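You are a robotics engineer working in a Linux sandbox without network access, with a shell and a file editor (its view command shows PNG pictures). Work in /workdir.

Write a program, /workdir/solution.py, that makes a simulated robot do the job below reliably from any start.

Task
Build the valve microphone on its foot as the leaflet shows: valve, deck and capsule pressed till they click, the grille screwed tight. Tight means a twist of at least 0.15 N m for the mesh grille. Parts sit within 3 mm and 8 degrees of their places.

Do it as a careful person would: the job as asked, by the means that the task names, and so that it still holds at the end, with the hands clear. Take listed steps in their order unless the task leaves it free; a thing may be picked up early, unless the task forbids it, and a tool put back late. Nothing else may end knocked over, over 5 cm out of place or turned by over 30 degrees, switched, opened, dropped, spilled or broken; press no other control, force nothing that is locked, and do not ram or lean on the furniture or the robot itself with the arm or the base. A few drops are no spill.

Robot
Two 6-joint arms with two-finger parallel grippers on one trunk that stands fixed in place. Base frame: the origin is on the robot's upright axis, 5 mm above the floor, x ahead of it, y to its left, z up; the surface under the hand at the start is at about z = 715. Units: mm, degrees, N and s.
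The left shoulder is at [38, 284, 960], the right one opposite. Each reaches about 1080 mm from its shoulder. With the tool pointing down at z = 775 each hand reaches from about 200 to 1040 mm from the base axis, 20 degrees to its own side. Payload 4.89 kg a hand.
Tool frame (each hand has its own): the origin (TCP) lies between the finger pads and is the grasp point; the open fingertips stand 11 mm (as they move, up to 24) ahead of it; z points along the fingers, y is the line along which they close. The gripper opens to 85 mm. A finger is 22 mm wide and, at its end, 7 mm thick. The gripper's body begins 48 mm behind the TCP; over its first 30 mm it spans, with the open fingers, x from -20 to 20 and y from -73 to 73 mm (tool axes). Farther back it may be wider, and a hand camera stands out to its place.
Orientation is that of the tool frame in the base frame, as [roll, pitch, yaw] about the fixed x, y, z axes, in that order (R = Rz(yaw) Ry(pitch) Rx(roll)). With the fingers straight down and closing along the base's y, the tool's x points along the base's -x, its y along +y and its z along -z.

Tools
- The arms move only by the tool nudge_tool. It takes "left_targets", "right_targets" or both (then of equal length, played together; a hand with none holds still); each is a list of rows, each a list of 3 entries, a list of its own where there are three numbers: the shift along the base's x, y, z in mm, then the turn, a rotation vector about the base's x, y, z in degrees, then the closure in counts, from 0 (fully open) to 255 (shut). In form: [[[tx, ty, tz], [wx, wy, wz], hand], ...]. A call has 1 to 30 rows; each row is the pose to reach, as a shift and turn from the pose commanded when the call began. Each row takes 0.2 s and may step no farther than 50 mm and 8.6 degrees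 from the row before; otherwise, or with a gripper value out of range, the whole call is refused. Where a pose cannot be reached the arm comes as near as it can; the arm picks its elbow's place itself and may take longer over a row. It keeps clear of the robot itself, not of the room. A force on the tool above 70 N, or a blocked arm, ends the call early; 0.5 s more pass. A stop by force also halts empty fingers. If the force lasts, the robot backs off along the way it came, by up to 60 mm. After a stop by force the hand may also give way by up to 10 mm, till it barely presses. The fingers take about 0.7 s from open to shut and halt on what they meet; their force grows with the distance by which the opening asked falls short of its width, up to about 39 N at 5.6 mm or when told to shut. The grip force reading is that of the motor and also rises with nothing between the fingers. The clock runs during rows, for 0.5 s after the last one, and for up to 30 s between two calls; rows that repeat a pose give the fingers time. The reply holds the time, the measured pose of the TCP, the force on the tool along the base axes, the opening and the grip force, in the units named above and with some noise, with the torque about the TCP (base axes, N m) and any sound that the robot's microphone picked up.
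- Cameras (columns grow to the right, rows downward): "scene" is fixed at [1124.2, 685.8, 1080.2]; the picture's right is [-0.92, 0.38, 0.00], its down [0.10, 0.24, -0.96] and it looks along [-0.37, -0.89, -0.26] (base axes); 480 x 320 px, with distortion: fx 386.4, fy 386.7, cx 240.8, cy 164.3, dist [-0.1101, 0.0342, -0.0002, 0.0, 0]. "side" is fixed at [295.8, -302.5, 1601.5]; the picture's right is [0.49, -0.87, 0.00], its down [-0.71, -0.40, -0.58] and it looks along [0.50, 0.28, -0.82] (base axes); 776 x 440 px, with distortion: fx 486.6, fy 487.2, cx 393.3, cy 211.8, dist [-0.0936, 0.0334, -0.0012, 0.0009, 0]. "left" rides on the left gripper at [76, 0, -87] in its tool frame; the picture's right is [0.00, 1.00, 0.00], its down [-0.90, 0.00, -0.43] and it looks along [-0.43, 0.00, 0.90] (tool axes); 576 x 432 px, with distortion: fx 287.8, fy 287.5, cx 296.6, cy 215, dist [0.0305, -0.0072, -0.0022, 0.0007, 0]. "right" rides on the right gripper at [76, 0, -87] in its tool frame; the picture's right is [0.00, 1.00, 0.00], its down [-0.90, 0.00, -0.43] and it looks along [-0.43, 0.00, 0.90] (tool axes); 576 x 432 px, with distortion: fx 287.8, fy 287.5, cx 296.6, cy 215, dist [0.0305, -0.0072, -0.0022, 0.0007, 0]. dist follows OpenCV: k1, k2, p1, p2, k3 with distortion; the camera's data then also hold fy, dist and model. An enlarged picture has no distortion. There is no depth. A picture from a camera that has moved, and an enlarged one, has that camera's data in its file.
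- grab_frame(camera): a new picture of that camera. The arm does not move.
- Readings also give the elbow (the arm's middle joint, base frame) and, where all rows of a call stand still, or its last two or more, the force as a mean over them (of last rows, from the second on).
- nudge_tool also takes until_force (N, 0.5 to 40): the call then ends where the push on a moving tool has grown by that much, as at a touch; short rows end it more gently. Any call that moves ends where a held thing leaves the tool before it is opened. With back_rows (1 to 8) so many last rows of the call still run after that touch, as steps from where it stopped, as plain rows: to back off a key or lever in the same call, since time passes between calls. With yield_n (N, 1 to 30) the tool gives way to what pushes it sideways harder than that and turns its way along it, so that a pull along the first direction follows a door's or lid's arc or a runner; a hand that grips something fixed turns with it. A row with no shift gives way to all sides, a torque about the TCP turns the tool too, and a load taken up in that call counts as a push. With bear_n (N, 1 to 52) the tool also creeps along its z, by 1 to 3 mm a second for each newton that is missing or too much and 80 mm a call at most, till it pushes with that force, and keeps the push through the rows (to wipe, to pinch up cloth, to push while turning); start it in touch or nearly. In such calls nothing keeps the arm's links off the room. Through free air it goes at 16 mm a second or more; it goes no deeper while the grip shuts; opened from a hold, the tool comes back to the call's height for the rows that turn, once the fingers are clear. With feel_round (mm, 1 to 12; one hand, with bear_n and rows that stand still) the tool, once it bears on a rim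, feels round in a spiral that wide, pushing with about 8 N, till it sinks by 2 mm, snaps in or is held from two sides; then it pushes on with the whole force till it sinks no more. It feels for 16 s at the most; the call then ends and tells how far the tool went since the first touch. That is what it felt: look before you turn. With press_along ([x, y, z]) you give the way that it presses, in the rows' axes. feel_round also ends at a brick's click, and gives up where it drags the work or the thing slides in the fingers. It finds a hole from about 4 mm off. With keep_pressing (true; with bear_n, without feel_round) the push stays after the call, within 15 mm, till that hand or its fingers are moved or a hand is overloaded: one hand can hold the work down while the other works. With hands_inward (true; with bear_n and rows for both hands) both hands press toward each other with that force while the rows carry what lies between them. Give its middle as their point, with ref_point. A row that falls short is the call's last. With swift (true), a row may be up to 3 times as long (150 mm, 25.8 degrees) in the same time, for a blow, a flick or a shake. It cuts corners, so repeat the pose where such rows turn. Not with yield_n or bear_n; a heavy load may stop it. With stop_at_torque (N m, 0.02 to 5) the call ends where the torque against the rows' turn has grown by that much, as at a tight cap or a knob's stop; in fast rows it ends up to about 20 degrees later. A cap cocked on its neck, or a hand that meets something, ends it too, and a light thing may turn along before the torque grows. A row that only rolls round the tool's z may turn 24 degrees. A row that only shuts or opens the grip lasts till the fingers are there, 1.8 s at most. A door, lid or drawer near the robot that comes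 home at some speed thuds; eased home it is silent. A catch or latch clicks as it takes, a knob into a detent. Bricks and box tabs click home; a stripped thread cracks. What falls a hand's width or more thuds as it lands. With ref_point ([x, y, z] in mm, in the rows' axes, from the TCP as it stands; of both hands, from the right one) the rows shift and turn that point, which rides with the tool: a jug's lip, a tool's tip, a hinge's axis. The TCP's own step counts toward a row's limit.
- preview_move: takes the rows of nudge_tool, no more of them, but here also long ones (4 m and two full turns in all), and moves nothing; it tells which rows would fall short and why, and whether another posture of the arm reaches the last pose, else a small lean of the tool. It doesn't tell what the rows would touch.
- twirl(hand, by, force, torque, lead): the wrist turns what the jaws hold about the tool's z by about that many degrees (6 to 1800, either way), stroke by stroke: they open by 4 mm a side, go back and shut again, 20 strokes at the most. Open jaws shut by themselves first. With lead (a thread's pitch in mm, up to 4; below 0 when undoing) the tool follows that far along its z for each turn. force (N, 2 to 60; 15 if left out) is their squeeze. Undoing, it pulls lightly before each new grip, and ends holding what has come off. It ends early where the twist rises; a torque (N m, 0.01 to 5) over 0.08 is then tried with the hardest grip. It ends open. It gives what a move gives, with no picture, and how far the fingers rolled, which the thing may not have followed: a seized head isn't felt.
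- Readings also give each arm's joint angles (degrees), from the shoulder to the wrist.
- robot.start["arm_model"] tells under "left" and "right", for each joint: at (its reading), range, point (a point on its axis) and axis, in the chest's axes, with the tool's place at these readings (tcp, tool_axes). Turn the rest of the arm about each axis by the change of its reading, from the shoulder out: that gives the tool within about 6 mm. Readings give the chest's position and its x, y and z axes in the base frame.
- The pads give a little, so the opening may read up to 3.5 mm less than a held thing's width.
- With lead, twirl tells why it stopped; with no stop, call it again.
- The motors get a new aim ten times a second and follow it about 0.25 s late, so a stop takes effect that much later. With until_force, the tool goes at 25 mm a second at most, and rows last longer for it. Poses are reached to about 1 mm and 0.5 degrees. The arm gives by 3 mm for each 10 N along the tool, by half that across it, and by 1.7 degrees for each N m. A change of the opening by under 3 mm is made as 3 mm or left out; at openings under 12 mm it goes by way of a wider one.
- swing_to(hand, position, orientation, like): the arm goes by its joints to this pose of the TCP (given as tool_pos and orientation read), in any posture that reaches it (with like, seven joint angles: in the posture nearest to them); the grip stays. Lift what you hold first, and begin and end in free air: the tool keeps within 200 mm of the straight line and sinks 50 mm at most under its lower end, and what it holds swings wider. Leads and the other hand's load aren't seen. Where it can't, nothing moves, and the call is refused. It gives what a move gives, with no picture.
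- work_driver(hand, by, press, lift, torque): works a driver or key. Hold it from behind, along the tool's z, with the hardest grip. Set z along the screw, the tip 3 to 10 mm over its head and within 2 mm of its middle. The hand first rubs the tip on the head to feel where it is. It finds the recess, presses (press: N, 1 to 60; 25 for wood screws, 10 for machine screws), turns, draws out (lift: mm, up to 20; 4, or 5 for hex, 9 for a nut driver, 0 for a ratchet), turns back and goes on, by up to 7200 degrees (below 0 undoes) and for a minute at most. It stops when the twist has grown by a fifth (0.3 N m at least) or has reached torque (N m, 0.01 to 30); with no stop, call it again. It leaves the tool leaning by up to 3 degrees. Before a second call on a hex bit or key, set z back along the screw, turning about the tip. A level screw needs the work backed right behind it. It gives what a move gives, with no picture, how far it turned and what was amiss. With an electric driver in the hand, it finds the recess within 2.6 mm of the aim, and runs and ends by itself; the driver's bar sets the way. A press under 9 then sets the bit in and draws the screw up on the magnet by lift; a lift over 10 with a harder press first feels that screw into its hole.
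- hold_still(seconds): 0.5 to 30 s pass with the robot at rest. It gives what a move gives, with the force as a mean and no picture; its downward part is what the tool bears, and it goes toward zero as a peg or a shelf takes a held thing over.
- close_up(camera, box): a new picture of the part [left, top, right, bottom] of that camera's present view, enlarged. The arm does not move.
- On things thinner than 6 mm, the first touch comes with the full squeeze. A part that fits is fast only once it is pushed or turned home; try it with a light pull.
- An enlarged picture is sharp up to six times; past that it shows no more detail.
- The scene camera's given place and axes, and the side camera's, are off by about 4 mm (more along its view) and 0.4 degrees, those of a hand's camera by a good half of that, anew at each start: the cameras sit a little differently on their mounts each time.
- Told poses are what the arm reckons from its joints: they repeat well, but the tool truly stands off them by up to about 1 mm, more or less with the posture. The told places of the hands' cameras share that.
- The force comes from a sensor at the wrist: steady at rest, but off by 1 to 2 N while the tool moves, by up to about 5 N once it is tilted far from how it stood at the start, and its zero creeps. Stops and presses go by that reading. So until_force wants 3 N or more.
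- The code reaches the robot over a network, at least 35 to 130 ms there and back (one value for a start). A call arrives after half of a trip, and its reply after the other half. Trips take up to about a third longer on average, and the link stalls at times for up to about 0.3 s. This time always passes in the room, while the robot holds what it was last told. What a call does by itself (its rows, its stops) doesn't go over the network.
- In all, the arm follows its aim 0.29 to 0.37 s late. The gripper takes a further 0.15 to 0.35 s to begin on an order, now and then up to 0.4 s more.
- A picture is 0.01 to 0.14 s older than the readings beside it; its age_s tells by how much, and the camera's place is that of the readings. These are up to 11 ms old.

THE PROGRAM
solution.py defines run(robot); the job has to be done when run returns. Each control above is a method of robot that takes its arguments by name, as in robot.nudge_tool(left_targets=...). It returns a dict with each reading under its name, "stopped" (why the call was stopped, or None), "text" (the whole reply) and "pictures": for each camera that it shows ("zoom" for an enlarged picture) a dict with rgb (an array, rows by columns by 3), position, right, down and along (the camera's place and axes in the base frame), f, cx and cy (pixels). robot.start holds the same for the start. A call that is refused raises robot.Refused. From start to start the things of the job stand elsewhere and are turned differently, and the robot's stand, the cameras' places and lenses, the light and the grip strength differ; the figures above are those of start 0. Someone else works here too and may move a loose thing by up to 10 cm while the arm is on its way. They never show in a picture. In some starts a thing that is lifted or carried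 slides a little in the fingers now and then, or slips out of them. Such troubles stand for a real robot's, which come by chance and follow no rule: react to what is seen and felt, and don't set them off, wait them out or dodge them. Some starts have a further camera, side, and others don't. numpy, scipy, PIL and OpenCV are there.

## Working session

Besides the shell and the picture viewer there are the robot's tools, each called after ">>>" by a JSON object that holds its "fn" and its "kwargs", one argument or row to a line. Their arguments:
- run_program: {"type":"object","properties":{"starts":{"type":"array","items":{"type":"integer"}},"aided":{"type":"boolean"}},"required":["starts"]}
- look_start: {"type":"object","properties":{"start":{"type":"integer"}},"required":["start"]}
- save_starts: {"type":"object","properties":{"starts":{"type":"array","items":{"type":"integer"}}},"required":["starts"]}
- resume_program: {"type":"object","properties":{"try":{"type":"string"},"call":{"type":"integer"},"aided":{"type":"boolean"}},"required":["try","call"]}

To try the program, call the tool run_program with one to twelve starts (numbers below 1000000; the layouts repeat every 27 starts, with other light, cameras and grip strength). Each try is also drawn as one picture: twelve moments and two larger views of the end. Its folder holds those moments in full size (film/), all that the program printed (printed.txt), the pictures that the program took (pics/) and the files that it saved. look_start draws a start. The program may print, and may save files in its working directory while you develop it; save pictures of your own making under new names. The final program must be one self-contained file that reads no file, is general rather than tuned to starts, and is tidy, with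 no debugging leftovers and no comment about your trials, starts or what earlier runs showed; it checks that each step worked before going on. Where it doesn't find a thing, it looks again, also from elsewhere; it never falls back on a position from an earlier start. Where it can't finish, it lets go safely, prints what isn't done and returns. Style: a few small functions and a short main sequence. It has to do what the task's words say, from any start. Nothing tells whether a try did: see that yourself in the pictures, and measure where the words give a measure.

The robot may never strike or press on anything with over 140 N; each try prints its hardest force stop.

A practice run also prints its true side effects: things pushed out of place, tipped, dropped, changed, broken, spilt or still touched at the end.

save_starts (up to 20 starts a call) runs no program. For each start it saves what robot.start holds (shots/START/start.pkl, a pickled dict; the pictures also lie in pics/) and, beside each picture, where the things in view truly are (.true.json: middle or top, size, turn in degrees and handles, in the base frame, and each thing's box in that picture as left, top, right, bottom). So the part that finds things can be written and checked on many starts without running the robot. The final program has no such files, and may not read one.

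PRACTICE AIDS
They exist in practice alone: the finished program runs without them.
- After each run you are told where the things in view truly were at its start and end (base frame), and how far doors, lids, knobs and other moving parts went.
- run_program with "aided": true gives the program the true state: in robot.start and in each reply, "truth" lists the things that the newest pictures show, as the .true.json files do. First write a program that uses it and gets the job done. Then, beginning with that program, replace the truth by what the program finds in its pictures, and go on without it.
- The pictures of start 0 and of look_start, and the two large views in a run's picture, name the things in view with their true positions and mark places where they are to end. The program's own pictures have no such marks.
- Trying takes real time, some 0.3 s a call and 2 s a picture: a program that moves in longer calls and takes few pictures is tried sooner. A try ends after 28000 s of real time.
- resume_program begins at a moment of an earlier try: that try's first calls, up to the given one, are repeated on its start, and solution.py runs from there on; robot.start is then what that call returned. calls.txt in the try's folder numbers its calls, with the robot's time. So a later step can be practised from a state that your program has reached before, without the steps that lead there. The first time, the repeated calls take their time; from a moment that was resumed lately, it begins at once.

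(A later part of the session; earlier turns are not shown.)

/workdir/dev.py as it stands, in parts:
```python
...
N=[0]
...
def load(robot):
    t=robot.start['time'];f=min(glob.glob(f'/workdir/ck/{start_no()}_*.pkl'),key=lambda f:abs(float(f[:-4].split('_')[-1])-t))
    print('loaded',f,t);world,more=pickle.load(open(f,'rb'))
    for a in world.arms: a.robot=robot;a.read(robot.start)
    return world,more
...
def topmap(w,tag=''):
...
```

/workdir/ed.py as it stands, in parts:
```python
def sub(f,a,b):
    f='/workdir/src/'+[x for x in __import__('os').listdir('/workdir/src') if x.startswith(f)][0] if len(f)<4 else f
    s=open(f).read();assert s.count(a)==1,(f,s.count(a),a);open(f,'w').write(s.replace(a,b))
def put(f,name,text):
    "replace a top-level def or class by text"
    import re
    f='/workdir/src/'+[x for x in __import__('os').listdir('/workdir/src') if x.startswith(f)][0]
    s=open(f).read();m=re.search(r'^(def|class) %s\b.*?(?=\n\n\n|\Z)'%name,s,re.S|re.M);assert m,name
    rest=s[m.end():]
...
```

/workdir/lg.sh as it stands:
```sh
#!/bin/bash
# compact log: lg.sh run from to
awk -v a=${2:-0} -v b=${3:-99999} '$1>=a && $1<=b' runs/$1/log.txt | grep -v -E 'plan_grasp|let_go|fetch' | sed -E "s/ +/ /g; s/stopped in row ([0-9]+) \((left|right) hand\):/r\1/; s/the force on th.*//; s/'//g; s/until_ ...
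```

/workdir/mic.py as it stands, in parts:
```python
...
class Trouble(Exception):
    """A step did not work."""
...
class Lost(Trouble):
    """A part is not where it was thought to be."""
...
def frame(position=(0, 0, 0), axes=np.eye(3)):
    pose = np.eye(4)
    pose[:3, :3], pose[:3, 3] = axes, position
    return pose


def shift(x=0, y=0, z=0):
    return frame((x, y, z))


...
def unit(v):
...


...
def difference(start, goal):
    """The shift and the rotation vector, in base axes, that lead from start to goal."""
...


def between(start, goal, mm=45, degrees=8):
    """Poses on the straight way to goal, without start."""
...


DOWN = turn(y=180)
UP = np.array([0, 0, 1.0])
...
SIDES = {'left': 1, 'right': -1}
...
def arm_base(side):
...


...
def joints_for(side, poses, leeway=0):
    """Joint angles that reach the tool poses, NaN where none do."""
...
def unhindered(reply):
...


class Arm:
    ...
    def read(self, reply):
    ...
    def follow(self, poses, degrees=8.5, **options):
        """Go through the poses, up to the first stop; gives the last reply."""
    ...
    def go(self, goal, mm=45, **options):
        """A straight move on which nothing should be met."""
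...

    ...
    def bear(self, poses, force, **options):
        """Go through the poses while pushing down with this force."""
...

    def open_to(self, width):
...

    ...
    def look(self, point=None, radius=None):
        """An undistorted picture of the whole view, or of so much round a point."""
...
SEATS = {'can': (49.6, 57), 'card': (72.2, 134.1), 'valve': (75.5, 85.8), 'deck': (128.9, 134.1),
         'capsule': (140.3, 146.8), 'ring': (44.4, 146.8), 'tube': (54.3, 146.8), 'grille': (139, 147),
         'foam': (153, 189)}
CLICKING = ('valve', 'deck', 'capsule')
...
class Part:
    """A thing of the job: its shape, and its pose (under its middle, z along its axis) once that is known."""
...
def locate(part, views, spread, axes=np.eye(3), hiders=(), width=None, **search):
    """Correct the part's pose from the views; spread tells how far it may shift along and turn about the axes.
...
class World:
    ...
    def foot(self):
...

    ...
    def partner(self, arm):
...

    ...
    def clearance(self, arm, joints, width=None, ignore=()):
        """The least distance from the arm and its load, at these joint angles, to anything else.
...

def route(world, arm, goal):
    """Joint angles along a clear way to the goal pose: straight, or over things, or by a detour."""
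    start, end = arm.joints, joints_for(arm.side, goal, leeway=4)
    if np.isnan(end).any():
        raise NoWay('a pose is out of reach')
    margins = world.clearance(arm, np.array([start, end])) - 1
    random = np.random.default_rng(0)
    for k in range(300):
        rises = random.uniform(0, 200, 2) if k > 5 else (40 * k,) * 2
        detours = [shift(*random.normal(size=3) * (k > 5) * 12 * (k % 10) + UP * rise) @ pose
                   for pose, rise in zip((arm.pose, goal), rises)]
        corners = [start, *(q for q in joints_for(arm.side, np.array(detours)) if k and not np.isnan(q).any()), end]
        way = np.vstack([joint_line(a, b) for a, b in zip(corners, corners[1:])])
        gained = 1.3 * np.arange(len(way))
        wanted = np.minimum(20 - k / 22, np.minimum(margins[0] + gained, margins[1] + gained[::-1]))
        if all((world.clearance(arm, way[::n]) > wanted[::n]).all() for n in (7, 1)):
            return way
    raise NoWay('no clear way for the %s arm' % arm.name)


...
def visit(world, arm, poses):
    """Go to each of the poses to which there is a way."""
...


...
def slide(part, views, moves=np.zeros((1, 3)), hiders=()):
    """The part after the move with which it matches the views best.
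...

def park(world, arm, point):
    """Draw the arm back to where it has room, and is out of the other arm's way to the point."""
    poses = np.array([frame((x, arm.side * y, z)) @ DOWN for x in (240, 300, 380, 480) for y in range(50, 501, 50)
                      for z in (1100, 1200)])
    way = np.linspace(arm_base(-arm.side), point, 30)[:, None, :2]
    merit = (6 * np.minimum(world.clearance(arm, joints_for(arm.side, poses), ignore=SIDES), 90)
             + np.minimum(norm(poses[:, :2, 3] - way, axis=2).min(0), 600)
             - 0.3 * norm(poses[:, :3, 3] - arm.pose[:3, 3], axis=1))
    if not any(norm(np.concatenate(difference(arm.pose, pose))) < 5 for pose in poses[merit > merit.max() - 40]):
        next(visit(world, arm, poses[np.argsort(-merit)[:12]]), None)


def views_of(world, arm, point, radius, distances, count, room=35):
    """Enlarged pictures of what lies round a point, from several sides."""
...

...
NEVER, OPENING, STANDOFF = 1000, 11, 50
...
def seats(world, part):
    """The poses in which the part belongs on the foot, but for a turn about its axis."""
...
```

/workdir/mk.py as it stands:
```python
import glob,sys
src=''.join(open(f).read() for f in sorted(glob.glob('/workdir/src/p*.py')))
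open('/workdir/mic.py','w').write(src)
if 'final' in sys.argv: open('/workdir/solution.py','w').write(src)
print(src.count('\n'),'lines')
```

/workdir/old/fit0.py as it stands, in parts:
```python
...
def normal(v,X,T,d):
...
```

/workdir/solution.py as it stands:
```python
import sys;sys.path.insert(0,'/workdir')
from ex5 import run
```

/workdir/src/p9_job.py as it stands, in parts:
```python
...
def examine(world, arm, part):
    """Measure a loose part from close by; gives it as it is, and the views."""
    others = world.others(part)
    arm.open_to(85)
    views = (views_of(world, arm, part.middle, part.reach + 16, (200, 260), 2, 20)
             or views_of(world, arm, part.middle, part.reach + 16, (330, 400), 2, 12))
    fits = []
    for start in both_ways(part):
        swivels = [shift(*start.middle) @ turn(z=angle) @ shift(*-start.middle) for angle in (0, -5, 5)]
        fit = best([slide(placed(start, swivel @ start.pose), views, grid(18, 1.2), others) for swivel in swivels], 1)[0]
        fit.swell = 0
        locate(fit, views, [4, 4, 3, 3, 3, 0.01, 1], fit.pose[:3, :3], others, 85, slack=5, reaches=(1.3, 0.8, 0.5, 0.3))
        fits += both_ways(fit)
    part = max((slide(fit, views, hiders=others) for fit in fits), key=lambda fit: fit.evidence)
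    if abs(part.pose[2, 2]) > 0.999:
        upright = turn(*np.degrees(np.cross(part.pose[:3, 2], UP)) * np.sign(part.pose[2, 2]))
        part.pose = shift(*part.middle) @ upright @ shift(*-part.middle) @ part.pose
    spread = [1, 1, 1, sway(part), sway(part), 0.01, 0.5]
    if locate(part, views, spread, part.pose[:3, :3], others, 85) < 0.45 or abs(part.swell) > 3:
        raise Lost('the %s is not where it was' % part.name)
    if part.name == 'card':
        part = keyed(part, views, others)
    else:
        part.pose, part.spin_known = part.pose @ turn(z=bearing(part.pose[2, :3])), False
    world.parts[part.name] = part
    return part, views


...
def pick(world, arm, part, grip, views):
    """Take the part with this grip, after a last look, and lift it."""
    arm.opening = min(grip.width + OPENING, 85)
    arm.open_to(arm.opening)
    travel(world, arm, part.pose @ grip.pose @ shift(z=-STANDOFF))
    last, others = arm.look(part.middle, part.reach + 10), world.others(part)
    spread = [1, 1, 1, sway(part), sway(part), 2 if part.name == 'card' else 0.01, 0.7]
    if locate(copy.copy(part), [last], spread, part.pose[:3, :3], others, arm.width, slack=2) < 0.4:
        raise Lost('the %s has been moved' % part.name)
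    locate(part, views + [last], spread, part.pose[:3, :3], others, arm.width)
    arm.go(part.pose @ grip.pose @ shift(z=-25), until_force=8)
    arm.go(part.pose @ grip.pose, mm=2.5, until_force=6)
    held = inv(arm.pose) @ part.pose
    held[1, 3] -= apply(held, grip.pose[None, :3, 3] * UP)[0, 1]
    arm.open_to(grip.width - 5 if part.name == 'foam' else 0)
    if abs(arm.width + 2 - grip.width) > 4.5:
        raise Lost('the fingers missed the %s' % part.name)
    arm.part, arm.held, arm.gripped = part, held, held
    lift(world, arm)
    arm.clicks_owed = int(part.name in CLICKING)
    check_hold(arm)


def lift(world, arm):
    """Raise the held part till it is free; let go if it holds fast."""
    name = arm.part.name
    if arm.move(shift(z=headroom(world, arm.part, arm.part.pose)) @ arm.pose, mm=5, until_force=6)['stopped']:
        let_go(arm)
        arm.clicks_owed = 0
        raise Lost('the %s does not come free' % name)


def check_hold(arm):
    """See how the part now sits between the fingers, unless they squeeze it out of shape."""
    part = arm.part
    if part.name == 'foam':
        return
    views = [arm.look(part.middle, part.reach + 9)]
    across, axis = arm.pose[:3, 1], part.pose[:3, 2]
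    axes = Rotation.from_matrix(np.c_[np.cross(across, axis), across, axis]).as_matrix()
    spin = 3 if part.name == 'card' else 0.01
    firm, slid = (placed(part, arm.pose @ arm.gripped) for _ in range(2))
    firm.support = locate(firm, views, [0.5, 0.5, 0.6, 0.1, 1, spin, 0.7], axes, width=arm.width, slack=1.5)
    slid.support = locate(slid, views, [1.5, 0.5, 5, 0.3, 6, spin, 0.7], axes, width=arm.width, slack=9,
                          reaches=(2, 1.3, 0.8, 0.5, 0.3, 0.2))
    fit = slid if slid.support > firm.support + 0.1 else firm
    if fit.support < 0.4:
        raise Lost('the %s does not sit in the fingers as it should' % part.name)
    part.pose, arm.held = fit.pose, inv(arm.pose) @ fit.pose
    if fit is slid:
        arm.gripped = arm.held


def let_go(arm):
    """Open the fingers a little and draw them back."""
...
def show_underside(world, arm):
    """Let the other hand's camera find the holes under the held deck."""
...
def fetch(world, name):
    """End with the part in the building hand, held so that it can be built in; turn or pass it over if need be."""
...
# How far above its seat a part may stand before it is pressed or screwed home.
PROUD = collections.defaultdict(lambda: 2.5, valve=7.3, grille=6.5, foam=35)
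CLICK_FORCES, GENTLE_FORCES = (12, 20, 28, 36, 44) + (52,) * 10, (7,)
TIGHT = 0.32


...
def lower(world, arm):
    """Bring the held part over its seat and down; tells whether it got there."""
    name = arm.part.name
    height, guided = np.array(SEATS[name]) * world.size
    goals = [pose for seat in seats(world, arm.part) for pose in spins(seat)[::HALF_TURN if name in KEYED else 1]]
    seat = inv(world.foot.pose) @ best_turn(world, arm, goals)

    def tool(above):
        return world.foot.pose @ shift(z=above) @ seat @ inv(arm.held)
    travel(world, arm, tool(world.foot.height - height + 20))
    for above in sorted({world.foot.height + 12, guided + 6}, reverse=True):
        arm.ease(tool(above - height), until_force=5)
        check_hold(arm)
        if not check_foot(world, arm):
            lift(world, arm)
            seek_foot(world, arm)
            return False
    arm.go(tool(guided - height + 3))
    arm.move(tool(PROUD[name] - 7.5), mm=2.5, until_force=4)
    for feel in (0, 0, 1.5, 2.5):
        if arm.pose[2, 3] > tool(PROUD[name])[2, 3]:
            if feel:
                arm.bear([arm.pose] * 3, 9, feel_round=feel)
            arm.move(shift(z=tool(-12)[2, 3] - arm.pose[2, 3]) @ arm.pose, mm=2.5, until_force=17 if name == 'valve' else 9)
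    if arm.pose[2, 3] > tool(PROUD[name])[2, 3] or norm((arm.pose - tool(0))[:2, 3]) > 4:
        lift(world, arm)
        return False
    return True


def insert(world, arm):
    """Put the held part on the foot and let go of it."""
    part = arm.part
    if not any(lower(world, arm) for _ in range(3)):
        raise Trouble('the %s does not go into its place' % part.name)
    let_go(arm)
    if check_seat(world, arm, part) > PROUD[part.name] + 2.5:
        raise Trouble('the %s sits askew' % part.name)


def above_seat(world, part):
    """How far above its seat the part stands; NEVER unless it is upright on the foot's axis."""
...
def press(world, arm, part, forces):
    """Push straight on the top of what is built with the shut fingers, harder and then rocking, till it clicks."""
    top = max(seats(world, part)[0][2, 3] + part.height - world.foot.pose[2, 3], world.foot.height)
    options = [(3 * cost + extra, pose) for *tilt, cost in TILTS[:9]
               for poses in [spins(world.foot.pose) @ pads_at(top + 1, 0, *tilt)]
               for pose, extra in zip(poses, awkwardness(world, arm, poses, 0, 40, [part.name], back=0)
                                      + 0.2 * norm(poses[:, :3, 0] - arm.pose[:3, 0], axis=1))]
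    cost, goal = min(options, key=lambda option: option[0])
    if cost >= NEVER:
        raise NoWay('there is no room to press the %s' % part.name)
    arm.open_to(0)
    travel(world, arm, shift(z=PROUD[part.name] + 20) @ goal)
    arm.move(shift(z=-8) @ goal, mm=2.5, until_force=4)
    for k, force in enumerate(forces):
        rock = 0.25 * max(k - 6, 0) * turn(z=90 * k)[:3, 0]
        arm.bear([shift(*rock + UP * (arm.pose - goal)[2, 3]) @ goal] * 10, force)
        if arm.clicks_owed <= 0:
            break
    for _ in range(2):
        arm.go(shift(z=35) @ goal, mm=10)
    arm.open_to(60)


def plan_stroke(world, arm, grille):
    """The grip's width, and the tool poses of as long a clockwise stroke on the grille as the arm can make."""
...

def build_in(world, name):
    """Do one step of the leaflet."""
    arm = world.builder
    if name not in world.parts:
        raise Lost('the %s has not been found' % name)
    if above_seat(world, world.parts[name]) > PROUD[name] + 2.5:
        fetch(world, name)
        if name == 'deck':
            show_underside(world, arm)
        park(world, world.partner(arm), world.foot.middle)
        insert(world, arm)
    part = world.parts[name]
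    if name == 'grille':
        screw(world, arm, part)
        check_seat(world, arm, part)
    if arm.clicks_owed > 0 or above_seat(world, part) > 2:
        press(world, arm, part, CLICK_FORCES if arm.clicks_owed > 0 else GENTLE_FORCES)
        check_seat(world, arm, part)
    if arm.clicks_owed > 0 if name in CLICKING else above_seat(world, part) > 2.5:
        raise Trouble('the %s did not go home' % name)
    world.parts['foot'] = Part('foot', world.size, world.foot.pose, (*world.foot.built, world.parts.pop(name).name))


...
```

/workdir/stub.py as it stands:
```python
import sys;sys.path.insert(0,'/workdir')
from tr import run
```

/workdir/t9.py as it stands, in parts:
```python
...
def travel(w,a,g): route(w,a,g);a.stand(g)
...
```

```bash
cd /workdir
python3 - <<'E'
from ed import *
put('p9','screw','''
def tighten(arm, stroke):
    """Turn on slowly till the twist is well above what is asked; tells whether it got there."""
    zero, poses = arm.torque[2], between(stroke[0], stroke[7], degrees=0.3)
    for k in range(0, len(poses), 28):
        if 'torque' in (arm.bear(poses[k:k + 28], 16, stop_at_torque=0.2)['stopped'] or '') or arm.torque[2] - zero > TIGHT:
            return True
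    return False


def screw(world, arm, grille):
    """Run the grille down and tighten it, always bearing down: else the deck lifts, or the foot turns along."""
    width, stroke = plan_stroke(world, arm, grille)
    arm.opening, snug = width + OPENING, False
    arm.open_to(arm.opening)
    travel(world, arm, stroke[0] @ shift(z=-STANDOFF))
    for _ in range(400 // len(stroke)):
        arm.go(stroke[0], mm=5, until_force=6)
        arm.open_to(0)
        if abs(arm.width + 2 - width) > 4.5:
            raise Lost('the fingers missed the grille')
        poses = shift(z=(arm.pose - stroke[0])[2, 3] - 1) @ stroke
        if snug and tighten(arm, poses):
            return let_go(arm)
        snug = not snug and arm.bear(poses[1:], 12, stop_at_torque=0.08)['stopped']
        reached = np.argmin([norm(difference(arm.pose, pose)[1]) for pose in stroke])
        arm.open_to(arm.opening)
        unhindered(arm.follow(shift(z=7) @ stroke[reached::-1]))
    raise Trouble('the grille does not get tight')
''')
put('p9','check_seat','''
def check_seat(world, arm, part, allowed):
    """Tell whether a part on the foot stands at most so far above its seat; if it seems not to, look from more sides."""
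    views, heights = [arm.look(part.middle, part.reach + 20)], np.outer(np.arange(-PROUD[part.name] - 4, 8, 0.7), UP)
    for doubt in (1, 0):
        if not doubt:
            views += views_of(world, arm, part.middle, part.reach + 20, (220, 280), 2, 20)
        fit = slide(part, views, heights, [world.foot])
        support = locate(fit, views, [0.5, 0.5, 3, 0.5, 0.5, 0.01, 0.2], hiders=[world.foot], width=arm.width, slack=2)
        if support > 0.3 + 0.1 * doubt and above_seat(world, fit) < allowed - doubt:
            break
    if support <= 0.3:
        raise Lost('the %s is not on the foot' % part.name)
    part.pose = fit.pose
    return above_seat(world, part) < allowed
''')
sub('p9',"""    if check_seat(world, arm, part) > PROUD[part.name] + 2.5:
""","""    if not check_seat(world, arm, part, PROUD[part.name] + TOLERANCE):
""")
sub('p9',"""PROUD = collections.defaultdict(lambda: 2.5, valve=7.3, grille=6.5, foam=35)
CLICK_FORCES, GENTLE_FORCES = (12, 20, 28, 36, 44) + (52,) * 10, (7,)
TIGHT = 0.32
""","""PROUD = collections.defaultdict(float, valve=7.3, deck=2.5, capsule=2.5, grille=6.5, foam=35)
CLICK_FORCES, GENTLE_FORCES = (12, 20, 28, 36, 44) + (52,) * 10, (7,)
TOLERANCE, TIGHT = 2.5, 0.32
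""")
sub('p9',"""    name = arm.part.name
    height, guided = np.array(SEATS[name]) * world.size
""","""    name, proud = arm.part.name, max(PROUD[arm.part.name], TOLERANCE)
    height, guided = np.array(SEATS[name]) * world.size
""")
s=open('src/p9_job.py').read().replace('tool(PROUD[name]','tool(proud');open('src/p9_job.py','w').write(s)
sub('p9','''    """Push straight on the top of what is built with the shut fingers, harder and then rocking, till it clicks."""
    top = max(seats(world, part)[0][2, 3] + part.height - world.foot.pose[2, 3], world.foot.height)
''','''    """Push straight on the part's top with the shut fingers, harder and then rocking, till it clicks."""
    top = SEATS[part.name][0] * part.size + part.height
''')
put('p9','build_in','''
def build_in(world, name):
    """Do one step of the leaflet."""
    arm = world.builder
    if name not in world.parts:
        raise Lost('the %s has not been found' % name)
    if above_seat(world, world.parts[name]) >= PROUD[name] + TOLERANCE:
        fetch(world, name)
        if name == 'deck':
            show_underside(world, arm)
        park(world, world.partner(arm), world.foot.middle)
        insert(world, arm)
    part = world.parts[name]
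    if name == 'grille':
        screw(world, arm, part)
    elif arm.clicks_owed > 0 or above_seat(world, part) >= TOLERANCE:
        press(world, arm, part, CLICK_FORCES if name in CLICKING else GENTLE_FORCES)
    if not check_seat(world, arm, part, TOLERANCE) or arm.clicks_owed > 0:
        raise Trouble('the %s did not go home' % name)
    world.parts['foot'] = Part('foot', world.size, world.foot.pose, (*world.foot.built, world.parts.pop(name).name))
''')
sub('p9',"others, 85) < 0.45 or","others, 85) < 0.38 or")
sub('p9',"arm.width, slack=2) < 0.4:","arm.width, slack=2) < 0.33:")
sub('p9',"if fit.support < 0.4:","if fit.support < 0.28:")
sub('p5',"""        rises = random.uniform(0, 200, 2) if k > 5 else (40 * k,) * 2
        detours = [shift(*random.normal(size=3) * (k > 5) * 12 * (k % 10) + UP * rise) @ pose
                   for pose, rise in zip((arm.pose, goal), rises)]
""","""        detours = [detour(arm, pose, k, random) for pose in (arm.pose, goal)]
""")
sub('p5','''def route(world''','''def detour(arm, pose, k, random):
    """The k-th try at a pose by which to leave or reach this one: above it, anywhere round it, or drawn in."""
    if k <= 5:
        return shift(z=40 * k) @ pose
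    out = (pose[:3, 3] - arm_base(arm.side)) * (1, 1, 0)
    move = random.normal(size=3) * 12 * (k % 10) if k % 3 else unit(out) * random.uniform(260, 450) - out
    return shift(*move + UP * random.uniform(0, 200)) @ pose


def route(world''')
E
python3 mk.py; W=150 ./lg.sh 038_start6 100 400 | head -30; cat t9.py
cat > t11.py <<'E'
from dev import *
w,_=pickle.load(open('ck/6_172.7.pkl','rb'))
for a in w.arms: print(a.name,a.pose[:3,3],a.joints)
cv2.imwrite('v/a.png',topmap(w,'6'))
E
python3 t11.py
```

```text
1659 lines
 126 142.4 = 1.00
 126 142.4 left 0.9668484997910288 {foot: [803.0,-85.0,807.0],ring: [498.0,-75.0,735.0],foam: [672.0,-38.0,767.0],tube: [621.0,-146.0,783.0],can: [966
 127 172.7 CHECKPOINT can real 236
 127 172.7 ===== can
 128 176.9 examine right can
 129 177.8 fit#2 examine can 0 0.00 [0. 0. 0.] [0. 0. 0.] sw 0.00
 129 177.8 fit#2 examine can 0 0.00 [0. 0. 0.] [0. 0. 0.] sw 0.00
 129 177.8 fit#2 examine can 0 0.00 [0. 0. 0.] [0. 0. 0.] sw 0.00
 129 177.8 !! Lost the can is not where it was
 129 177.8 empty_hands
 131 188.1 find_parts
 157 208.3 = 1.00
 157 208.3 ===== can
 158 215.7 examine right can
 159 216.6 fit#2 examine can 0 0.00 [0. 0. 0.] [0. 0. 0.] sw 0.00
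 159 216.6 fit#2 examine can 0 0.00 [0. 0. 0.] [0. 0. 0.] sw 0.00
 159 216.6 fit#2 examine can 0 0.00 [0. 0. 0.] [0. 0. 0.] sw 0.00
 159 216.6 !! Lost the can is not where it was
 159 216.6 empty_hands
 161 227.1 seek_foot left
 176 261.0 fit#4 seek_foot foot 3 0.74 [-0.15 -0.19 0.23] [0. -0. -0.1] sw -0.01
 176 261.0 fit#6 seek_foot foot 3 0.75 [-0.02 0.02 -0.11] [0. -0. -0.07] sw -0.01
 176 261.0 find_parts
 202 284.1 = 1.00
 202 284.1 ===== can
 203 291.3 examine right can
 204 292.2 fit#6 examine can 0 0.00 [0. 0. 0.] [0. 0. 0.] sw 0.00
 204 292.2 fit#6 examine can 0 0.00 [0. 0. 0.] [0. 0. 0.] sw 0.00
 204 292.2 fit#6 examine can 0 0.00 [0. 0. 0.] [0. 0. 0.] sw 0.00
 204 292.2 !! Lost the can is not where it was
import sys,time
from dev import *
cv2.setNumThreads(1)
def desc(part,g):
    if not g: return '-'
    z=g.pose[:3,2];return '%d/%d(%.0f)'%(round(np.degrees(np.arccos(-z[2]*.999999)))*np.sign(-g.pose[2,0]+1e-9),round(np.degrees(np.arccos(-(part.pose@g.pose)[2,2]*.999999))),g.cost)
def travel(w,a,g): route(w,a,g);a.stand(g)
mic.travel=travel
Arm.move=lambda a,g,*x,**k:(a.stand(shift(z=8)@g),dict(stopped=None))[1]
def lg(a): a.part=None;a.width=85;a.pose=a.pose@shift(z=-50)
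mic.let_go=lg
for n in map(int,sys.argv[1:]):
    w=offline(n);t=time.time();w.mishaps=[]
    for a in w.arms: park(w,a,w.foot.middle)
    cnt=[len(viewpoints(w, arm, w.foot.middle, [290], 999)) for arm in w.arms];w.builder=w.arms[int(cnt[1]>cnt[0]+12)]
    out=[];built=()
    for name in SEATS:
        part=w.parts[name];s=name[:4]
        try:
          for rel in (25,30,60,120,240):
            part.spin_known=name=='card'
            if name!='card': part.pose=part.pose@turn(z=bearing(part.pose[2,:3]))
            al=copy.copy(w);al.arms=[];a,_,_=plan_fetch(al,[w.builder,w.partner(w.builder)],part,rel)
            if not a: s+=' NONE';break
            park(w,w.partner(a),part.middle);vp=list(visit(w,a,viewpoints(w,a,part.middle,(200,260),2,room=20)))
            _,g,final=plan_fetch(w,[a],part,rel);s+=' %s%s'%(a.name[0],desc(part,g))+('' if len(vp)==2 else ' VIEWS%d'%len(vp))
            if not g: continue
            a.width=g.width+11;travel(w,a,part.pose@g.pose@shift(z=-50));a.width=g.width-2;a.part=part;a.held=inv(g.pose);a.stand(shift(z=45)@part.pose@g.pose)
            if final:
                goal=best_turn(w,a,[p for seat in seats(w,part) for p in spins(seat)[::24 if name in KEYED else 1]]);travel(w,a,shift(z=headroom(w,part,goal))@goal@g.pose);a.part=None;a.width=85;break
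            set_down(w,a);s+=' >%s,%.0f'%(part.middle[:2].round(),np.degrees(np.arccos(part.pose[2,2]*.99999)))
          if name=='grille':
            part.pose=seats(w,part)[0];st=plan_stroke(w,w.builder,part)[1];s+=' stroke %d t%d'%(len(st),np.degrees(np.arccos(-st[0][2,2]*.99999)))
        except Trouble as e: s+=' !!'+str(e);a.part=None
        out.append(s);built+=(name,);del w.parts[name];w.parts['foot']=Part('foot',w.size,w.foot.pose,built)
    print(n,cnt,' | '.join(out),'%.0fs'%(time.time()-t),flush=True)
left [ 533.45 -121.78 1019.08] [ 44.39  26.69  81.78 123.1   71.18 131.86]
right [ 219.3 -486.9 1120.8] [-73.23 -55.21 121.14  66.2   89.82 -73.03]
```

View /workdir/v/a.png

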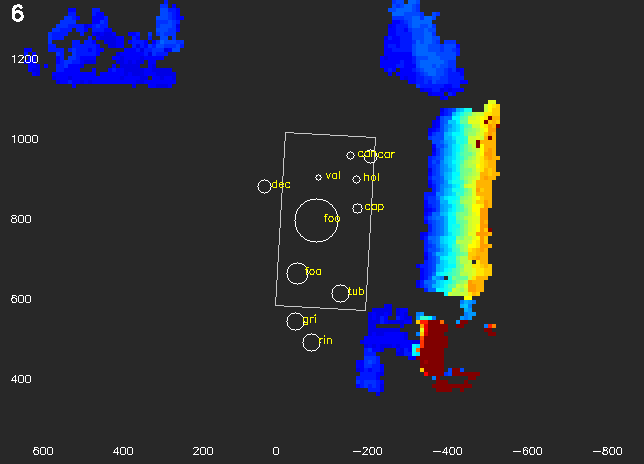

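```bash
cd /workdir && python3 - <<'E'
from ed import *
put('p7','park','''
def park(world, arm, point):
    """Draw the arm back to where it has room, and is out of the other arm's way to the point."""
    poses = np.array([frame((x, arm.side * y, z)) @ DOWN for x in (260, 320, 400, 480) for y in range(50, 501, 50)
                      for z in (1100, 1200) if norm((x, y) - arm_base(1)[:2]) > 255])
    joints, way = joints_for(arm.side, poses), np.linspace(arm_base(-arm.side), point, 30)[:, None, :2]
    merit = (6 * np.minimum(world.clearance(arm, joints, ignore=SIDES), 80)
             + np.minimum(norm(poses[:, :2, 3] - way, axis=2).min(0), 500)
             - 0.2 * norm(poses[:, :3, 3] - arm.pose[:3, 3], axis=1) - np.nan_to_num(abs(joints - arm.joints)[:, 0]))
    if not any(norm(np.concatenate(difference(arm.pose, pose))) < 5 for pose in poses[merit > merit.max() - 40]):
        next(visit(world, arm, poses[np.argsort(-merit)[:12]]), None)
''')
E
python3 mk.py; export OPENBLAS_NUM_THREADS=1; (python3 t9.py 0 1 2 3 4 5 > /tmp/a.txt 2>&1 &  python3 t9.py 6 8 9 10 11 16 > /tmp/b.txt 2>&1; wait); cat /tmp/a.txt /tmp/b.txt
```

```text
1659 lines
0 [251, 279] can l22/21(11) >[ 674. -160.],0 r42/42(20) | card r0/0(6) | valv r8/8(8) | deck r22/23(13) | caps r42/42(21) | ring r42/42(25) | tube r0/0(8) | gril r0/14(6) stroke 30 t0 | foam r0/0(7) 18s
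1 [288, 13] can l0/4(9) | card l0/0(6) | valv l8/7(9) | deck l30/31(38) | caps l0/0(8) | ring l-138/42(26) | tube l180/1(8) | gril l0/1(5) stroke 30 t0 | foam l0/4(7) 18s
2 [297, 195] can l-75/15(58) >[707. 405.],0 l0/0(7) | card l0/27(6) | valv l0/0(5) | deck l0/3(8) | caps l0/0(9) | ring l-42/21(19) | tube l0/0(8) | gril l0/0(5) stroke 30 t0 | foam l0/0(7) 16s
3 [292, 45] can l36/36(19) | card l0/17(6) | valv l15/15(10) | deck l15/16(14) | caps l22/21(14) | ring l-138/42(26) | tube l0/0(8) | gril l0/1(5) stroke 30 t0 | foam l0/0(7) 19s
4 [75, 172] can r45/44(44) | card r0/2(6) | valv r0/0(6) | deck r22/23(11) | caps r-8/11(9) | ring r138/42(24) | tube r180/0(8) | gril r0/0(6) stroke 30 t0 | foam r0/0(6) 14s
5 [289, 72] can l8/7(11) | card l52/29(34) | valv l0/0(6) | deck l0/24(6) | caps l15/16(11) | ring l-138/42(22) | tube l180/0(8) | gril l-144/35(26) >[670. 257.],90 l36/54(19) stroke 30 t0 | foam l0/0(7) 22s
6 [240, 51] can r-42/40(22) >[802.  35.],0 l8/8(10) | card r-45/39(35) >[802.  35.],0 l15/15(12) | valv l22/22(13) | deck l8/9(9) | caps l30/25(15) | ring l138/42(24) | tube l8/8(11) | gril l-42/47(20) stroke 17 t8 | foam l8/7(9) 20s
8 [292, 294] can l30/30(16) | card l-15/16(13) | valv l0/0(6) | deck l30/30(14) | caps l0/4(7) | ring l-138/41(24) | tube l-135/46(27) | gril l-144/35(26) >[556. -13.],90 l36/54(20) stroke 30 t0 | foam l0/0(7) 23s
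9 [279, 301] can r22/21(13) | card r0/1(5) | valv r0/0(6) | deck r0/1(7) | caps r-105/15(41) >[636. -31.],90 r-45/45(25) | ring r-138/42(27) | tube r0/0(8) | gril r0/0(5) stroke 30 t0 | foam r0/0(7) 17s
10 [290, 301] can l36/37(19) | card l-45/46(28) | valv l0/0(6) | deck l0/1(10) | caps l0/36(9) | ring l42/42(25) | tube l8/8(10) | gril l0/0(6) stroke 30 t0 | foam l15/15(10) 17s
11 [252, 26] can r-75/21(57) >[599. -63.],0 l36/36(19) | card l45/46(29) | valv l22/22(12) | deck l8/19(7) | caps r22/20(36) >[679. -63.],0 l8/8(8) | ring l42/42(23) | tube l-172/8(10) | gril l8/8(7) stroke 21 t7 | foam l8/8(9) 20s
16 [105, 201] can r15/15(13) | card r22/22(11) >[ 967. -331.],0 r0/0(11) | valv r0/0(6) | deck r0/1(6) | caps r30/27(18) | ring r42/42(22) | tube r-138/48(23) | gril r0/1(5) stroke 30 t0 | foam r8/8(9) 16s
```

```bash
cd /workdir && df -h . | tail -1; du -sh ck runs; ls CK; cp stub.py solution.py
```

```text
/dev/vda        252G  5.3G   76G   7% /
357M	ck
1.7G	runs
CK
```

>>> {"fn": "run_program", "kwargs": {
  "starts": [0,1,4,6,9,11]
}}

```text
start 0: the program ran to its end; ended at 854 s after 476 calls; force stops 0; side effects: none; picture: runs/048_start0/film.png
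truly, at the start (base frame, mm): transformer can middle [974.0, 111.0, 727.0], turned -136.0 degrees; round circuit card middle [714.0, 28.0, 723.0], turned -38.0 degrees; trim ring middle [582.0, -246.0, 721.0], turned 54.0 degrees; body tube middle [667.0, -282.0, 760.0], turned 162.0 degrees; foam windscreen middle [829.0, -211.0, 755.0], turned -53.0 degrees; miniature valve middle [884.0, 16.0, 751.0], turned -134.0 degrees; capsule deck middle [877.0, 109.0, 736.0], turned 45.0 degrees; microphone capsule middle [996.0, 10.0, 737.0], turned 98.0 degrees; mesh grille middle [641.0, -57.0, 747.0], turned 158.0 degrees; coiled lead middle [828.0, -610.0, 1125.0], turned -44.0 degrees; yellow duster middle [724.0, -417.0, 733.0], its own corners [[660.0, -485.0, 716.0], [721.0, -399.0, 716.0], [838.0, -393.0, 716.0], [715.0, -520.0, 716.0]], 30% lying open; microphone foot middle [813.0, -59.0, 799.0], turned -134.0 degrees
truly, at the end (base frame, mm): transformer can middle [813.0, -59.0, 792.0], turned -88.0 degrees; round circuit card middle [814.0, -59.0, 812.0], turned -134.0 degrees; trim ring middle [814.0, -58.0, 779.0], turned 153.0 degrees; body tube middle [815.0, -58.0, 830.0], turned 162.0 degrees; foam windscreen middle [814.0, -58.0, 918.0], turned -50.0 degrees; miniature valve middle [814.0, -59.0, 831.0], turned -124.0 degrees; capsule deck middle [814.0, -58.0, 874.0], turned 46.0 degrees; microphone capsule middle [814.0, -58.0, 886.0], turned 72.0 degrees; mesh grille middle [814.0, -58.0, 902.0], turned -146.0 degrees; coiled lead middle [828.0, -610.0, 1125.0], turned -44.0 degrees; yellow duster middle [724.0, -417.0, 733.0], its own corners [[660.0, -485.0, 716.0], [721.0, -399.0, 716.0], [838.0, -393.0, 716.0], [715.0, -520.0, 716.0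]], 30% lying open
built 9 t 853.8 real 1104 gril@381 foam@444

start 1: the program ran to its end; ended at 865 s after 510 calls; force stops 0; side effects: none; picture: runs/048_start1/film.png
truly, at the start (base frame, mm): transformer can middle [813.0, 197.0, 737.0], turned -19.0 degrees; round circuit card middle [833.0, -6.0, 745.0], turned 118.0 degrees; trim ring middle [636.0, 220.0, 731.0], turned -92.0 degrees; body tube middle [629.0, 13.0, 779.0], turned -67.0 degrees; foam windscreen middle [574.0, 105.0, 752.0], turned 130.0 degrees; miniature valve middle [933.0, 96.0, 761.0], turned -178.0 degrees; capsule deck middle [958.0, -65.0, 735.0], turned 86.0 degrees; microphone capsule middle [919.0, 235.0, 736.0], turned 61.0 degrees; mesh grille middle [659.0, 107.0, 763.0], turned -98.0 degrees; coiled lead middle [454.0, -313.0, 1136.0], turned -88.0 degrees; yellow duster middle [514.0, -102.0, 744.0], its own corners [[421.0, -106.0, 727.0], [525.0, -87.0, 727.0], [613.0, -164.0, 727.0], [436.0, -170.0, 727.0]], 30% lying open
truly, at the end (base frame, mm): transformer can middle [827.0, 92.0, 798.0], turned 68.0 degrees; round circuit card middle [828.0, 92.0, 816.0], turned 2.0 degrees; trim ring middle [828.0, 92.0, 786.0], turned -141.0 degrees; body tube middle [827.0, 92.0, 832.0], turned -65.0 degrees; foam windscreen middle [827.0, 92.0, 912.0], turned 123.0 degrees; miniature valve middle [828.0, 92.0, 834.0], turned -151.0 degrees; capsule deck middle [828.0, 92.0, 872.0], turned -178.0 degrees; microphone capsule middle [828.0, 92.0, 883.0], turned 55.0 degrees; mesh grille middle [828.0, 92.0, 898.0], turned -13.0 degrees; coiled lead middle [454.0, -313.0, 1136.0], turned -88.0 degrees
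Mishap: the fingers missed the capsule
built 9 t 865.5 real 1055 gril@419 foam@479

start 4: the program ran to its end; ended at 1561 s after 822 calls; force stops 0; side effects: none; picture: runs/048_start4/film.png
truly, at the start (base frame, mm): transformer can middle [958.0, -489.0, 733.0], turned -7.0 degrees; round circuit card middle [796.0, -172.0, 729.0], turned 115.0 degrees; trim ring middle [684.0, -398.0, 740.0], turned 102.0 degrees; body tube middle [548.0, -258.0, 765.0], turned -103.0 degrees; foam windscreen middle [639.0, -167.0, 749.0], turned 94.0 degrees; miniature valve middle [915.0, -320.0, 757.0], turned 174.0 degrees; capsule deck middle [1023.0, -261.0, 744.0], turned 25.0 degrees; microphone capsule middle [989.0, -411.0, 744.0], turned -7.0 degrees; mesh grille middle [613.0, -351.0, 760.0], turned 111.0 degrees; coiled lead middle [376.0, -654.0, 1132.0], turned -96.0 degrees; yellow duster middle [466.0, -454.0, 740.0], its own corners [[373.0, -445.0, 723.0], [479.0, -441.0, 723.0], [555.0, -530.0, 723.0], [379.0, -510.0, 723.0]], 30% lying open
truly, at the end (base frame, mm): transformer can middle [806.0, -311.0, 797.0], turned 60.0 degrees; round circuit card middle [806.0, -311.0, 815.0], turned -8.0 degrees; trim ring middle [807.0, -311.0, 785.0], turned -132.0 degrees; body tube middle [805.0, -311.0, 833.0], turned -113.0 degrees; foam windscreen middle [806.0, -311.0, 917.0], turned 123.0 degrees; miniature valve middle [806.0, -311.0, 834.0], turned 139.0 degrees; capsule deck middle [806.0, -311.0, 875.0], turned -7.0 degrees; microphone capsule middle [806.0, -311.0, 887.0], turned -56.0 degrees; mesh grille middle [806.0, -311.0, 902.0], turned 97.0 degrees; coiled lead middle [376.0, -654.0, 1132.0], turned -96.0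 degrees; yellow duster middle [466.0, -454.0, 740.0], its own corners [[373.0, -445.0, 723.0], [479.0, -441.0, 723.0], [555.0, -530.0, 723.0], [379.0, -510.0, 723.0]], 30% lying open
Mishap: the card does not go into its place
Mishap: the deck slipped out of the fingers
Mishap: the deck does not go into its place
Mishap: the fingers missed the foam
Mishap: the foam slipped out of the fingers
built 9 t 1561.0 real 2162 gril@615 foam@694

start 6: the program ran to its end; ended at 1110 s after 605 calls; force stops 0; side effects: none; picture: runs/048_start6/film.png
truly, at the start (base frame, mm): transformer can middle [966.0, -173.0, 752.0], turned -83.0 degrees; round circuit card middle [962.0, -222.0, 749.0], turned -167.0 degrees; trim ring middle [498.0, -75.0, 734.0], turned -8.0 degrees; body tube middle [620.0, -146.0, 782.0], turned 153.0 degrees; foam windscreen middle [672.0, -38.0, 767.0], turned 104.0 degrees; miniature valve middle [910.0, -92.0, 764.0], turned 177.0 degrees; capsule deck middle [890.0, 43.0, 738.0], turned -170.0 degrees; microphone capsule middle [832.0, -189.0, 751.0], turned 1.0 degrees; mesh grille middle [550.0, -33.0, 753.0], turned 86.0 degrees; coiled lead middle [390.0, -450.0, 1139.0], turned -93.0 degrees; yellow duster middle [471.0, -245.0, 747.0], its own corners [[377.0, -241.0, 730.0], [483.0, -232.0, 730.0], [563.0, -318.0, 730.0], [386.0, -306.0, 730.0]], 30% lying open; microphone foot middle [802.0, -85.0, 807.0], turned 177.0 degrees; microphone job board middle [801.0, -109.0, 736.0], turned 177.0 degrees
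truly, at the end (base frame, mm): transformer can middle [804.0, -86.0, 801.0], turned -47.0 degrees; round circuit card middle [804.0, -86.0, 818.0], turned 176.0 degrees; trim ring middle [804.0, -86.0, 789.0], turned -12.0 degrees; body tube middle [804.0, -86.0, 835.0], turned 156.0 degrees; foam windscreen middle [804.0, -86.0, 914.0], turned 104.0 degrees; miniature valve middle [804.0, -86.0, 837.0], turned -150.0 degrees; capsule deck middle [804.0, -86.0, 875.0], turned 176.0 degrees; microphone capsule middle [804.0, -86.0, 886.0], turned 2.0 degrees; mesh grille middle [804.0, -86.0, 900.0], turned 36.0 degrees; coiled lead middle [390.0, -450.0, 1139.0], turned -93.0 degrees; yellow duster middle [471.0, -245.0, 747.0], its own corners [[377.0, -241.0, 730.0], [483.0, -232.0, 730.0], [563.0, -318.0, 730.0], [386.0, -306.0, 730.0]], 30% lying open
Mishap: the grille does not go into its place
built 9 t 1110.2 real 1470 gril@397 foam@572

start 9: the program ran to its end; ended at 920 s after 508 calls; force stops 0; side effects: none; picture: runs/048_start9/film.png
truly, at the start (base frame, mm): transformer can middle [970.0, -68.0, 733.0], turned -158.0 degrees; round circuit card middle [642.0, -23.0, 717.0], turned -133.0 degrees; trim ring middle [621.0, -397.0, 715.0], turned -156.0 degrees; body tube middle [648.0, -274.0, 761.0], turned 172.0 degrees; foam windscreen middle [755.0, -263.0, 747.0], turned -132.0 degrees; miniature valve middle [806.0, -53.0, 743.0], turned -132.0 degrees; capsule deck middle [834.0, -171.0, 731.0], turned -117.0 degrees; microphone capsule middle [924.0, 6.0, 724.0], turned 138.0 degrees; mesh grille middle [557.0, -132.0, 734.0], turned 24.0 degrees; microphone foot middle [736.0, -131.0, 784.0], turned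 -132.0 degrees; microphone job board middle [754.0, -148.0, 717.0], turned -132.0 degrees; yellow duster middle [657.0, -491.0, 728.0], its own corners [[596.0, -562.0, 711.0], [654.0, -473.0, 711.0], [771.0, -463.0, 711.0], [652.0, -595.0, 711.0]], 30% lying open; coiled lead middle [768.0, -681.0, 1121.0], turned -42.0 degrees; capsule holder middle [878.0, -117.0, 727.0], turned -132.0 degrees
truly, at the end (base frame, mm): transformer can middle [736.0, -132.0, 779.0], turned -133.0 degrees; round circuit card middle [736.0, -131.0, 796.0], turned -132.0 degrees; trim ring middle [736.0, -131.0, 768.0], turned -118.0 degrees; body tube middle [736.0, -131.0, 811.0], turned 169.0 degrees; foam windscreen middle [737.0, -131.0, 887.0], turned -158.0 degrees; miniature valve middle [736.0, -131.0, 813.0], turned -30.0 degrees; capsule deck middle [737.0, -131.0, 849.0], turned -132.0 degrees; microphone capsule middle [737.0, -131.0, 860.0], turned 29.0 degrees; mesh grille middle [737.0, -131.0, 873.0], turned 107.0 degrees; coiled lead middle [768.0, -681.0, 1121.0], turned -42.0 degrees
Mishap: the foam has been moved
built 9 t 919.9 real 1181 gril@379 foam@441

start 11: the program ran to its end; ended at 1041 s after 540 calls; force stops 0; side effects: none; picture: runs/048_start11/film.png
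truly, at the start (base frame, mm): transformer can middle [966.0, -25.0, 741.0], turned -4.0 degrees; round circuit card middle [947.0, -170.0, 748.0], turned 169.0 degrees; trim ring middle [616.0, -25.0, 746.0], turned -130.0 degrees; body tube middle [655.0, -203.0, 785.0], turned -94.0 degrees; foam windscreen middle [582.0, -134.0, 768.0], turned 88.0 degrees; miniature valve middle [861.0, -130.0, 764.0], turned 176.0 degrees; capsule deck middle [731.0, -22.0, 747.0], turned 18.0 degrees; microphone capsule middle [1013.0, -162.0, 740.0], turned -138.0 degrees; mesh grille middle [503.0, -124.0, 756.0], turned -77.0 degrees; yellow duster middle [427.0, -280.0, 747.0], its own corners [[333.0, -274.0, 731.0], [439.0, -266.0, 731.0], [518.0, -353.0, 731.0], [341.0, -339.0, 731.0]], 30% lying open; coiled lead middle [343.0, -483.0, 1140.0], turned -94.0 degrees
truly, at the end (base frame, mm): transformer can middle [760.0, -123.0, 805.0], turned -65.0 degrees; round circuit card middle [760.0, -123.0, 823.0], turned 174.0 degrees; trim ring middle [759.0, -123.0, 792.0], turned -138.0 degrees; body tube middle [760.0, -123.0, 841.0], turned -58.0 degrees; foam windscreen middle [760.0, -124.0, 926.0], turned 93.0 degrees; miniature valve middle [760.0, -123.0, 843.0], turned -152.0 degrees; capsule deck middle [760.0, -123.0, 884.0], turned -5.0 degrees; microphone capsule middle [760.0, -123.0, 896.0], turned 171.0 degrees; mesh grille middle [760.0, -123.0, 911.0], turned 94.0 degrees; coiled lead middle [343.0, -483.0, 1140.0], turned -94.0 degrees
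built 9 t 1040.7 real 1314 gril@430 foam@509
```

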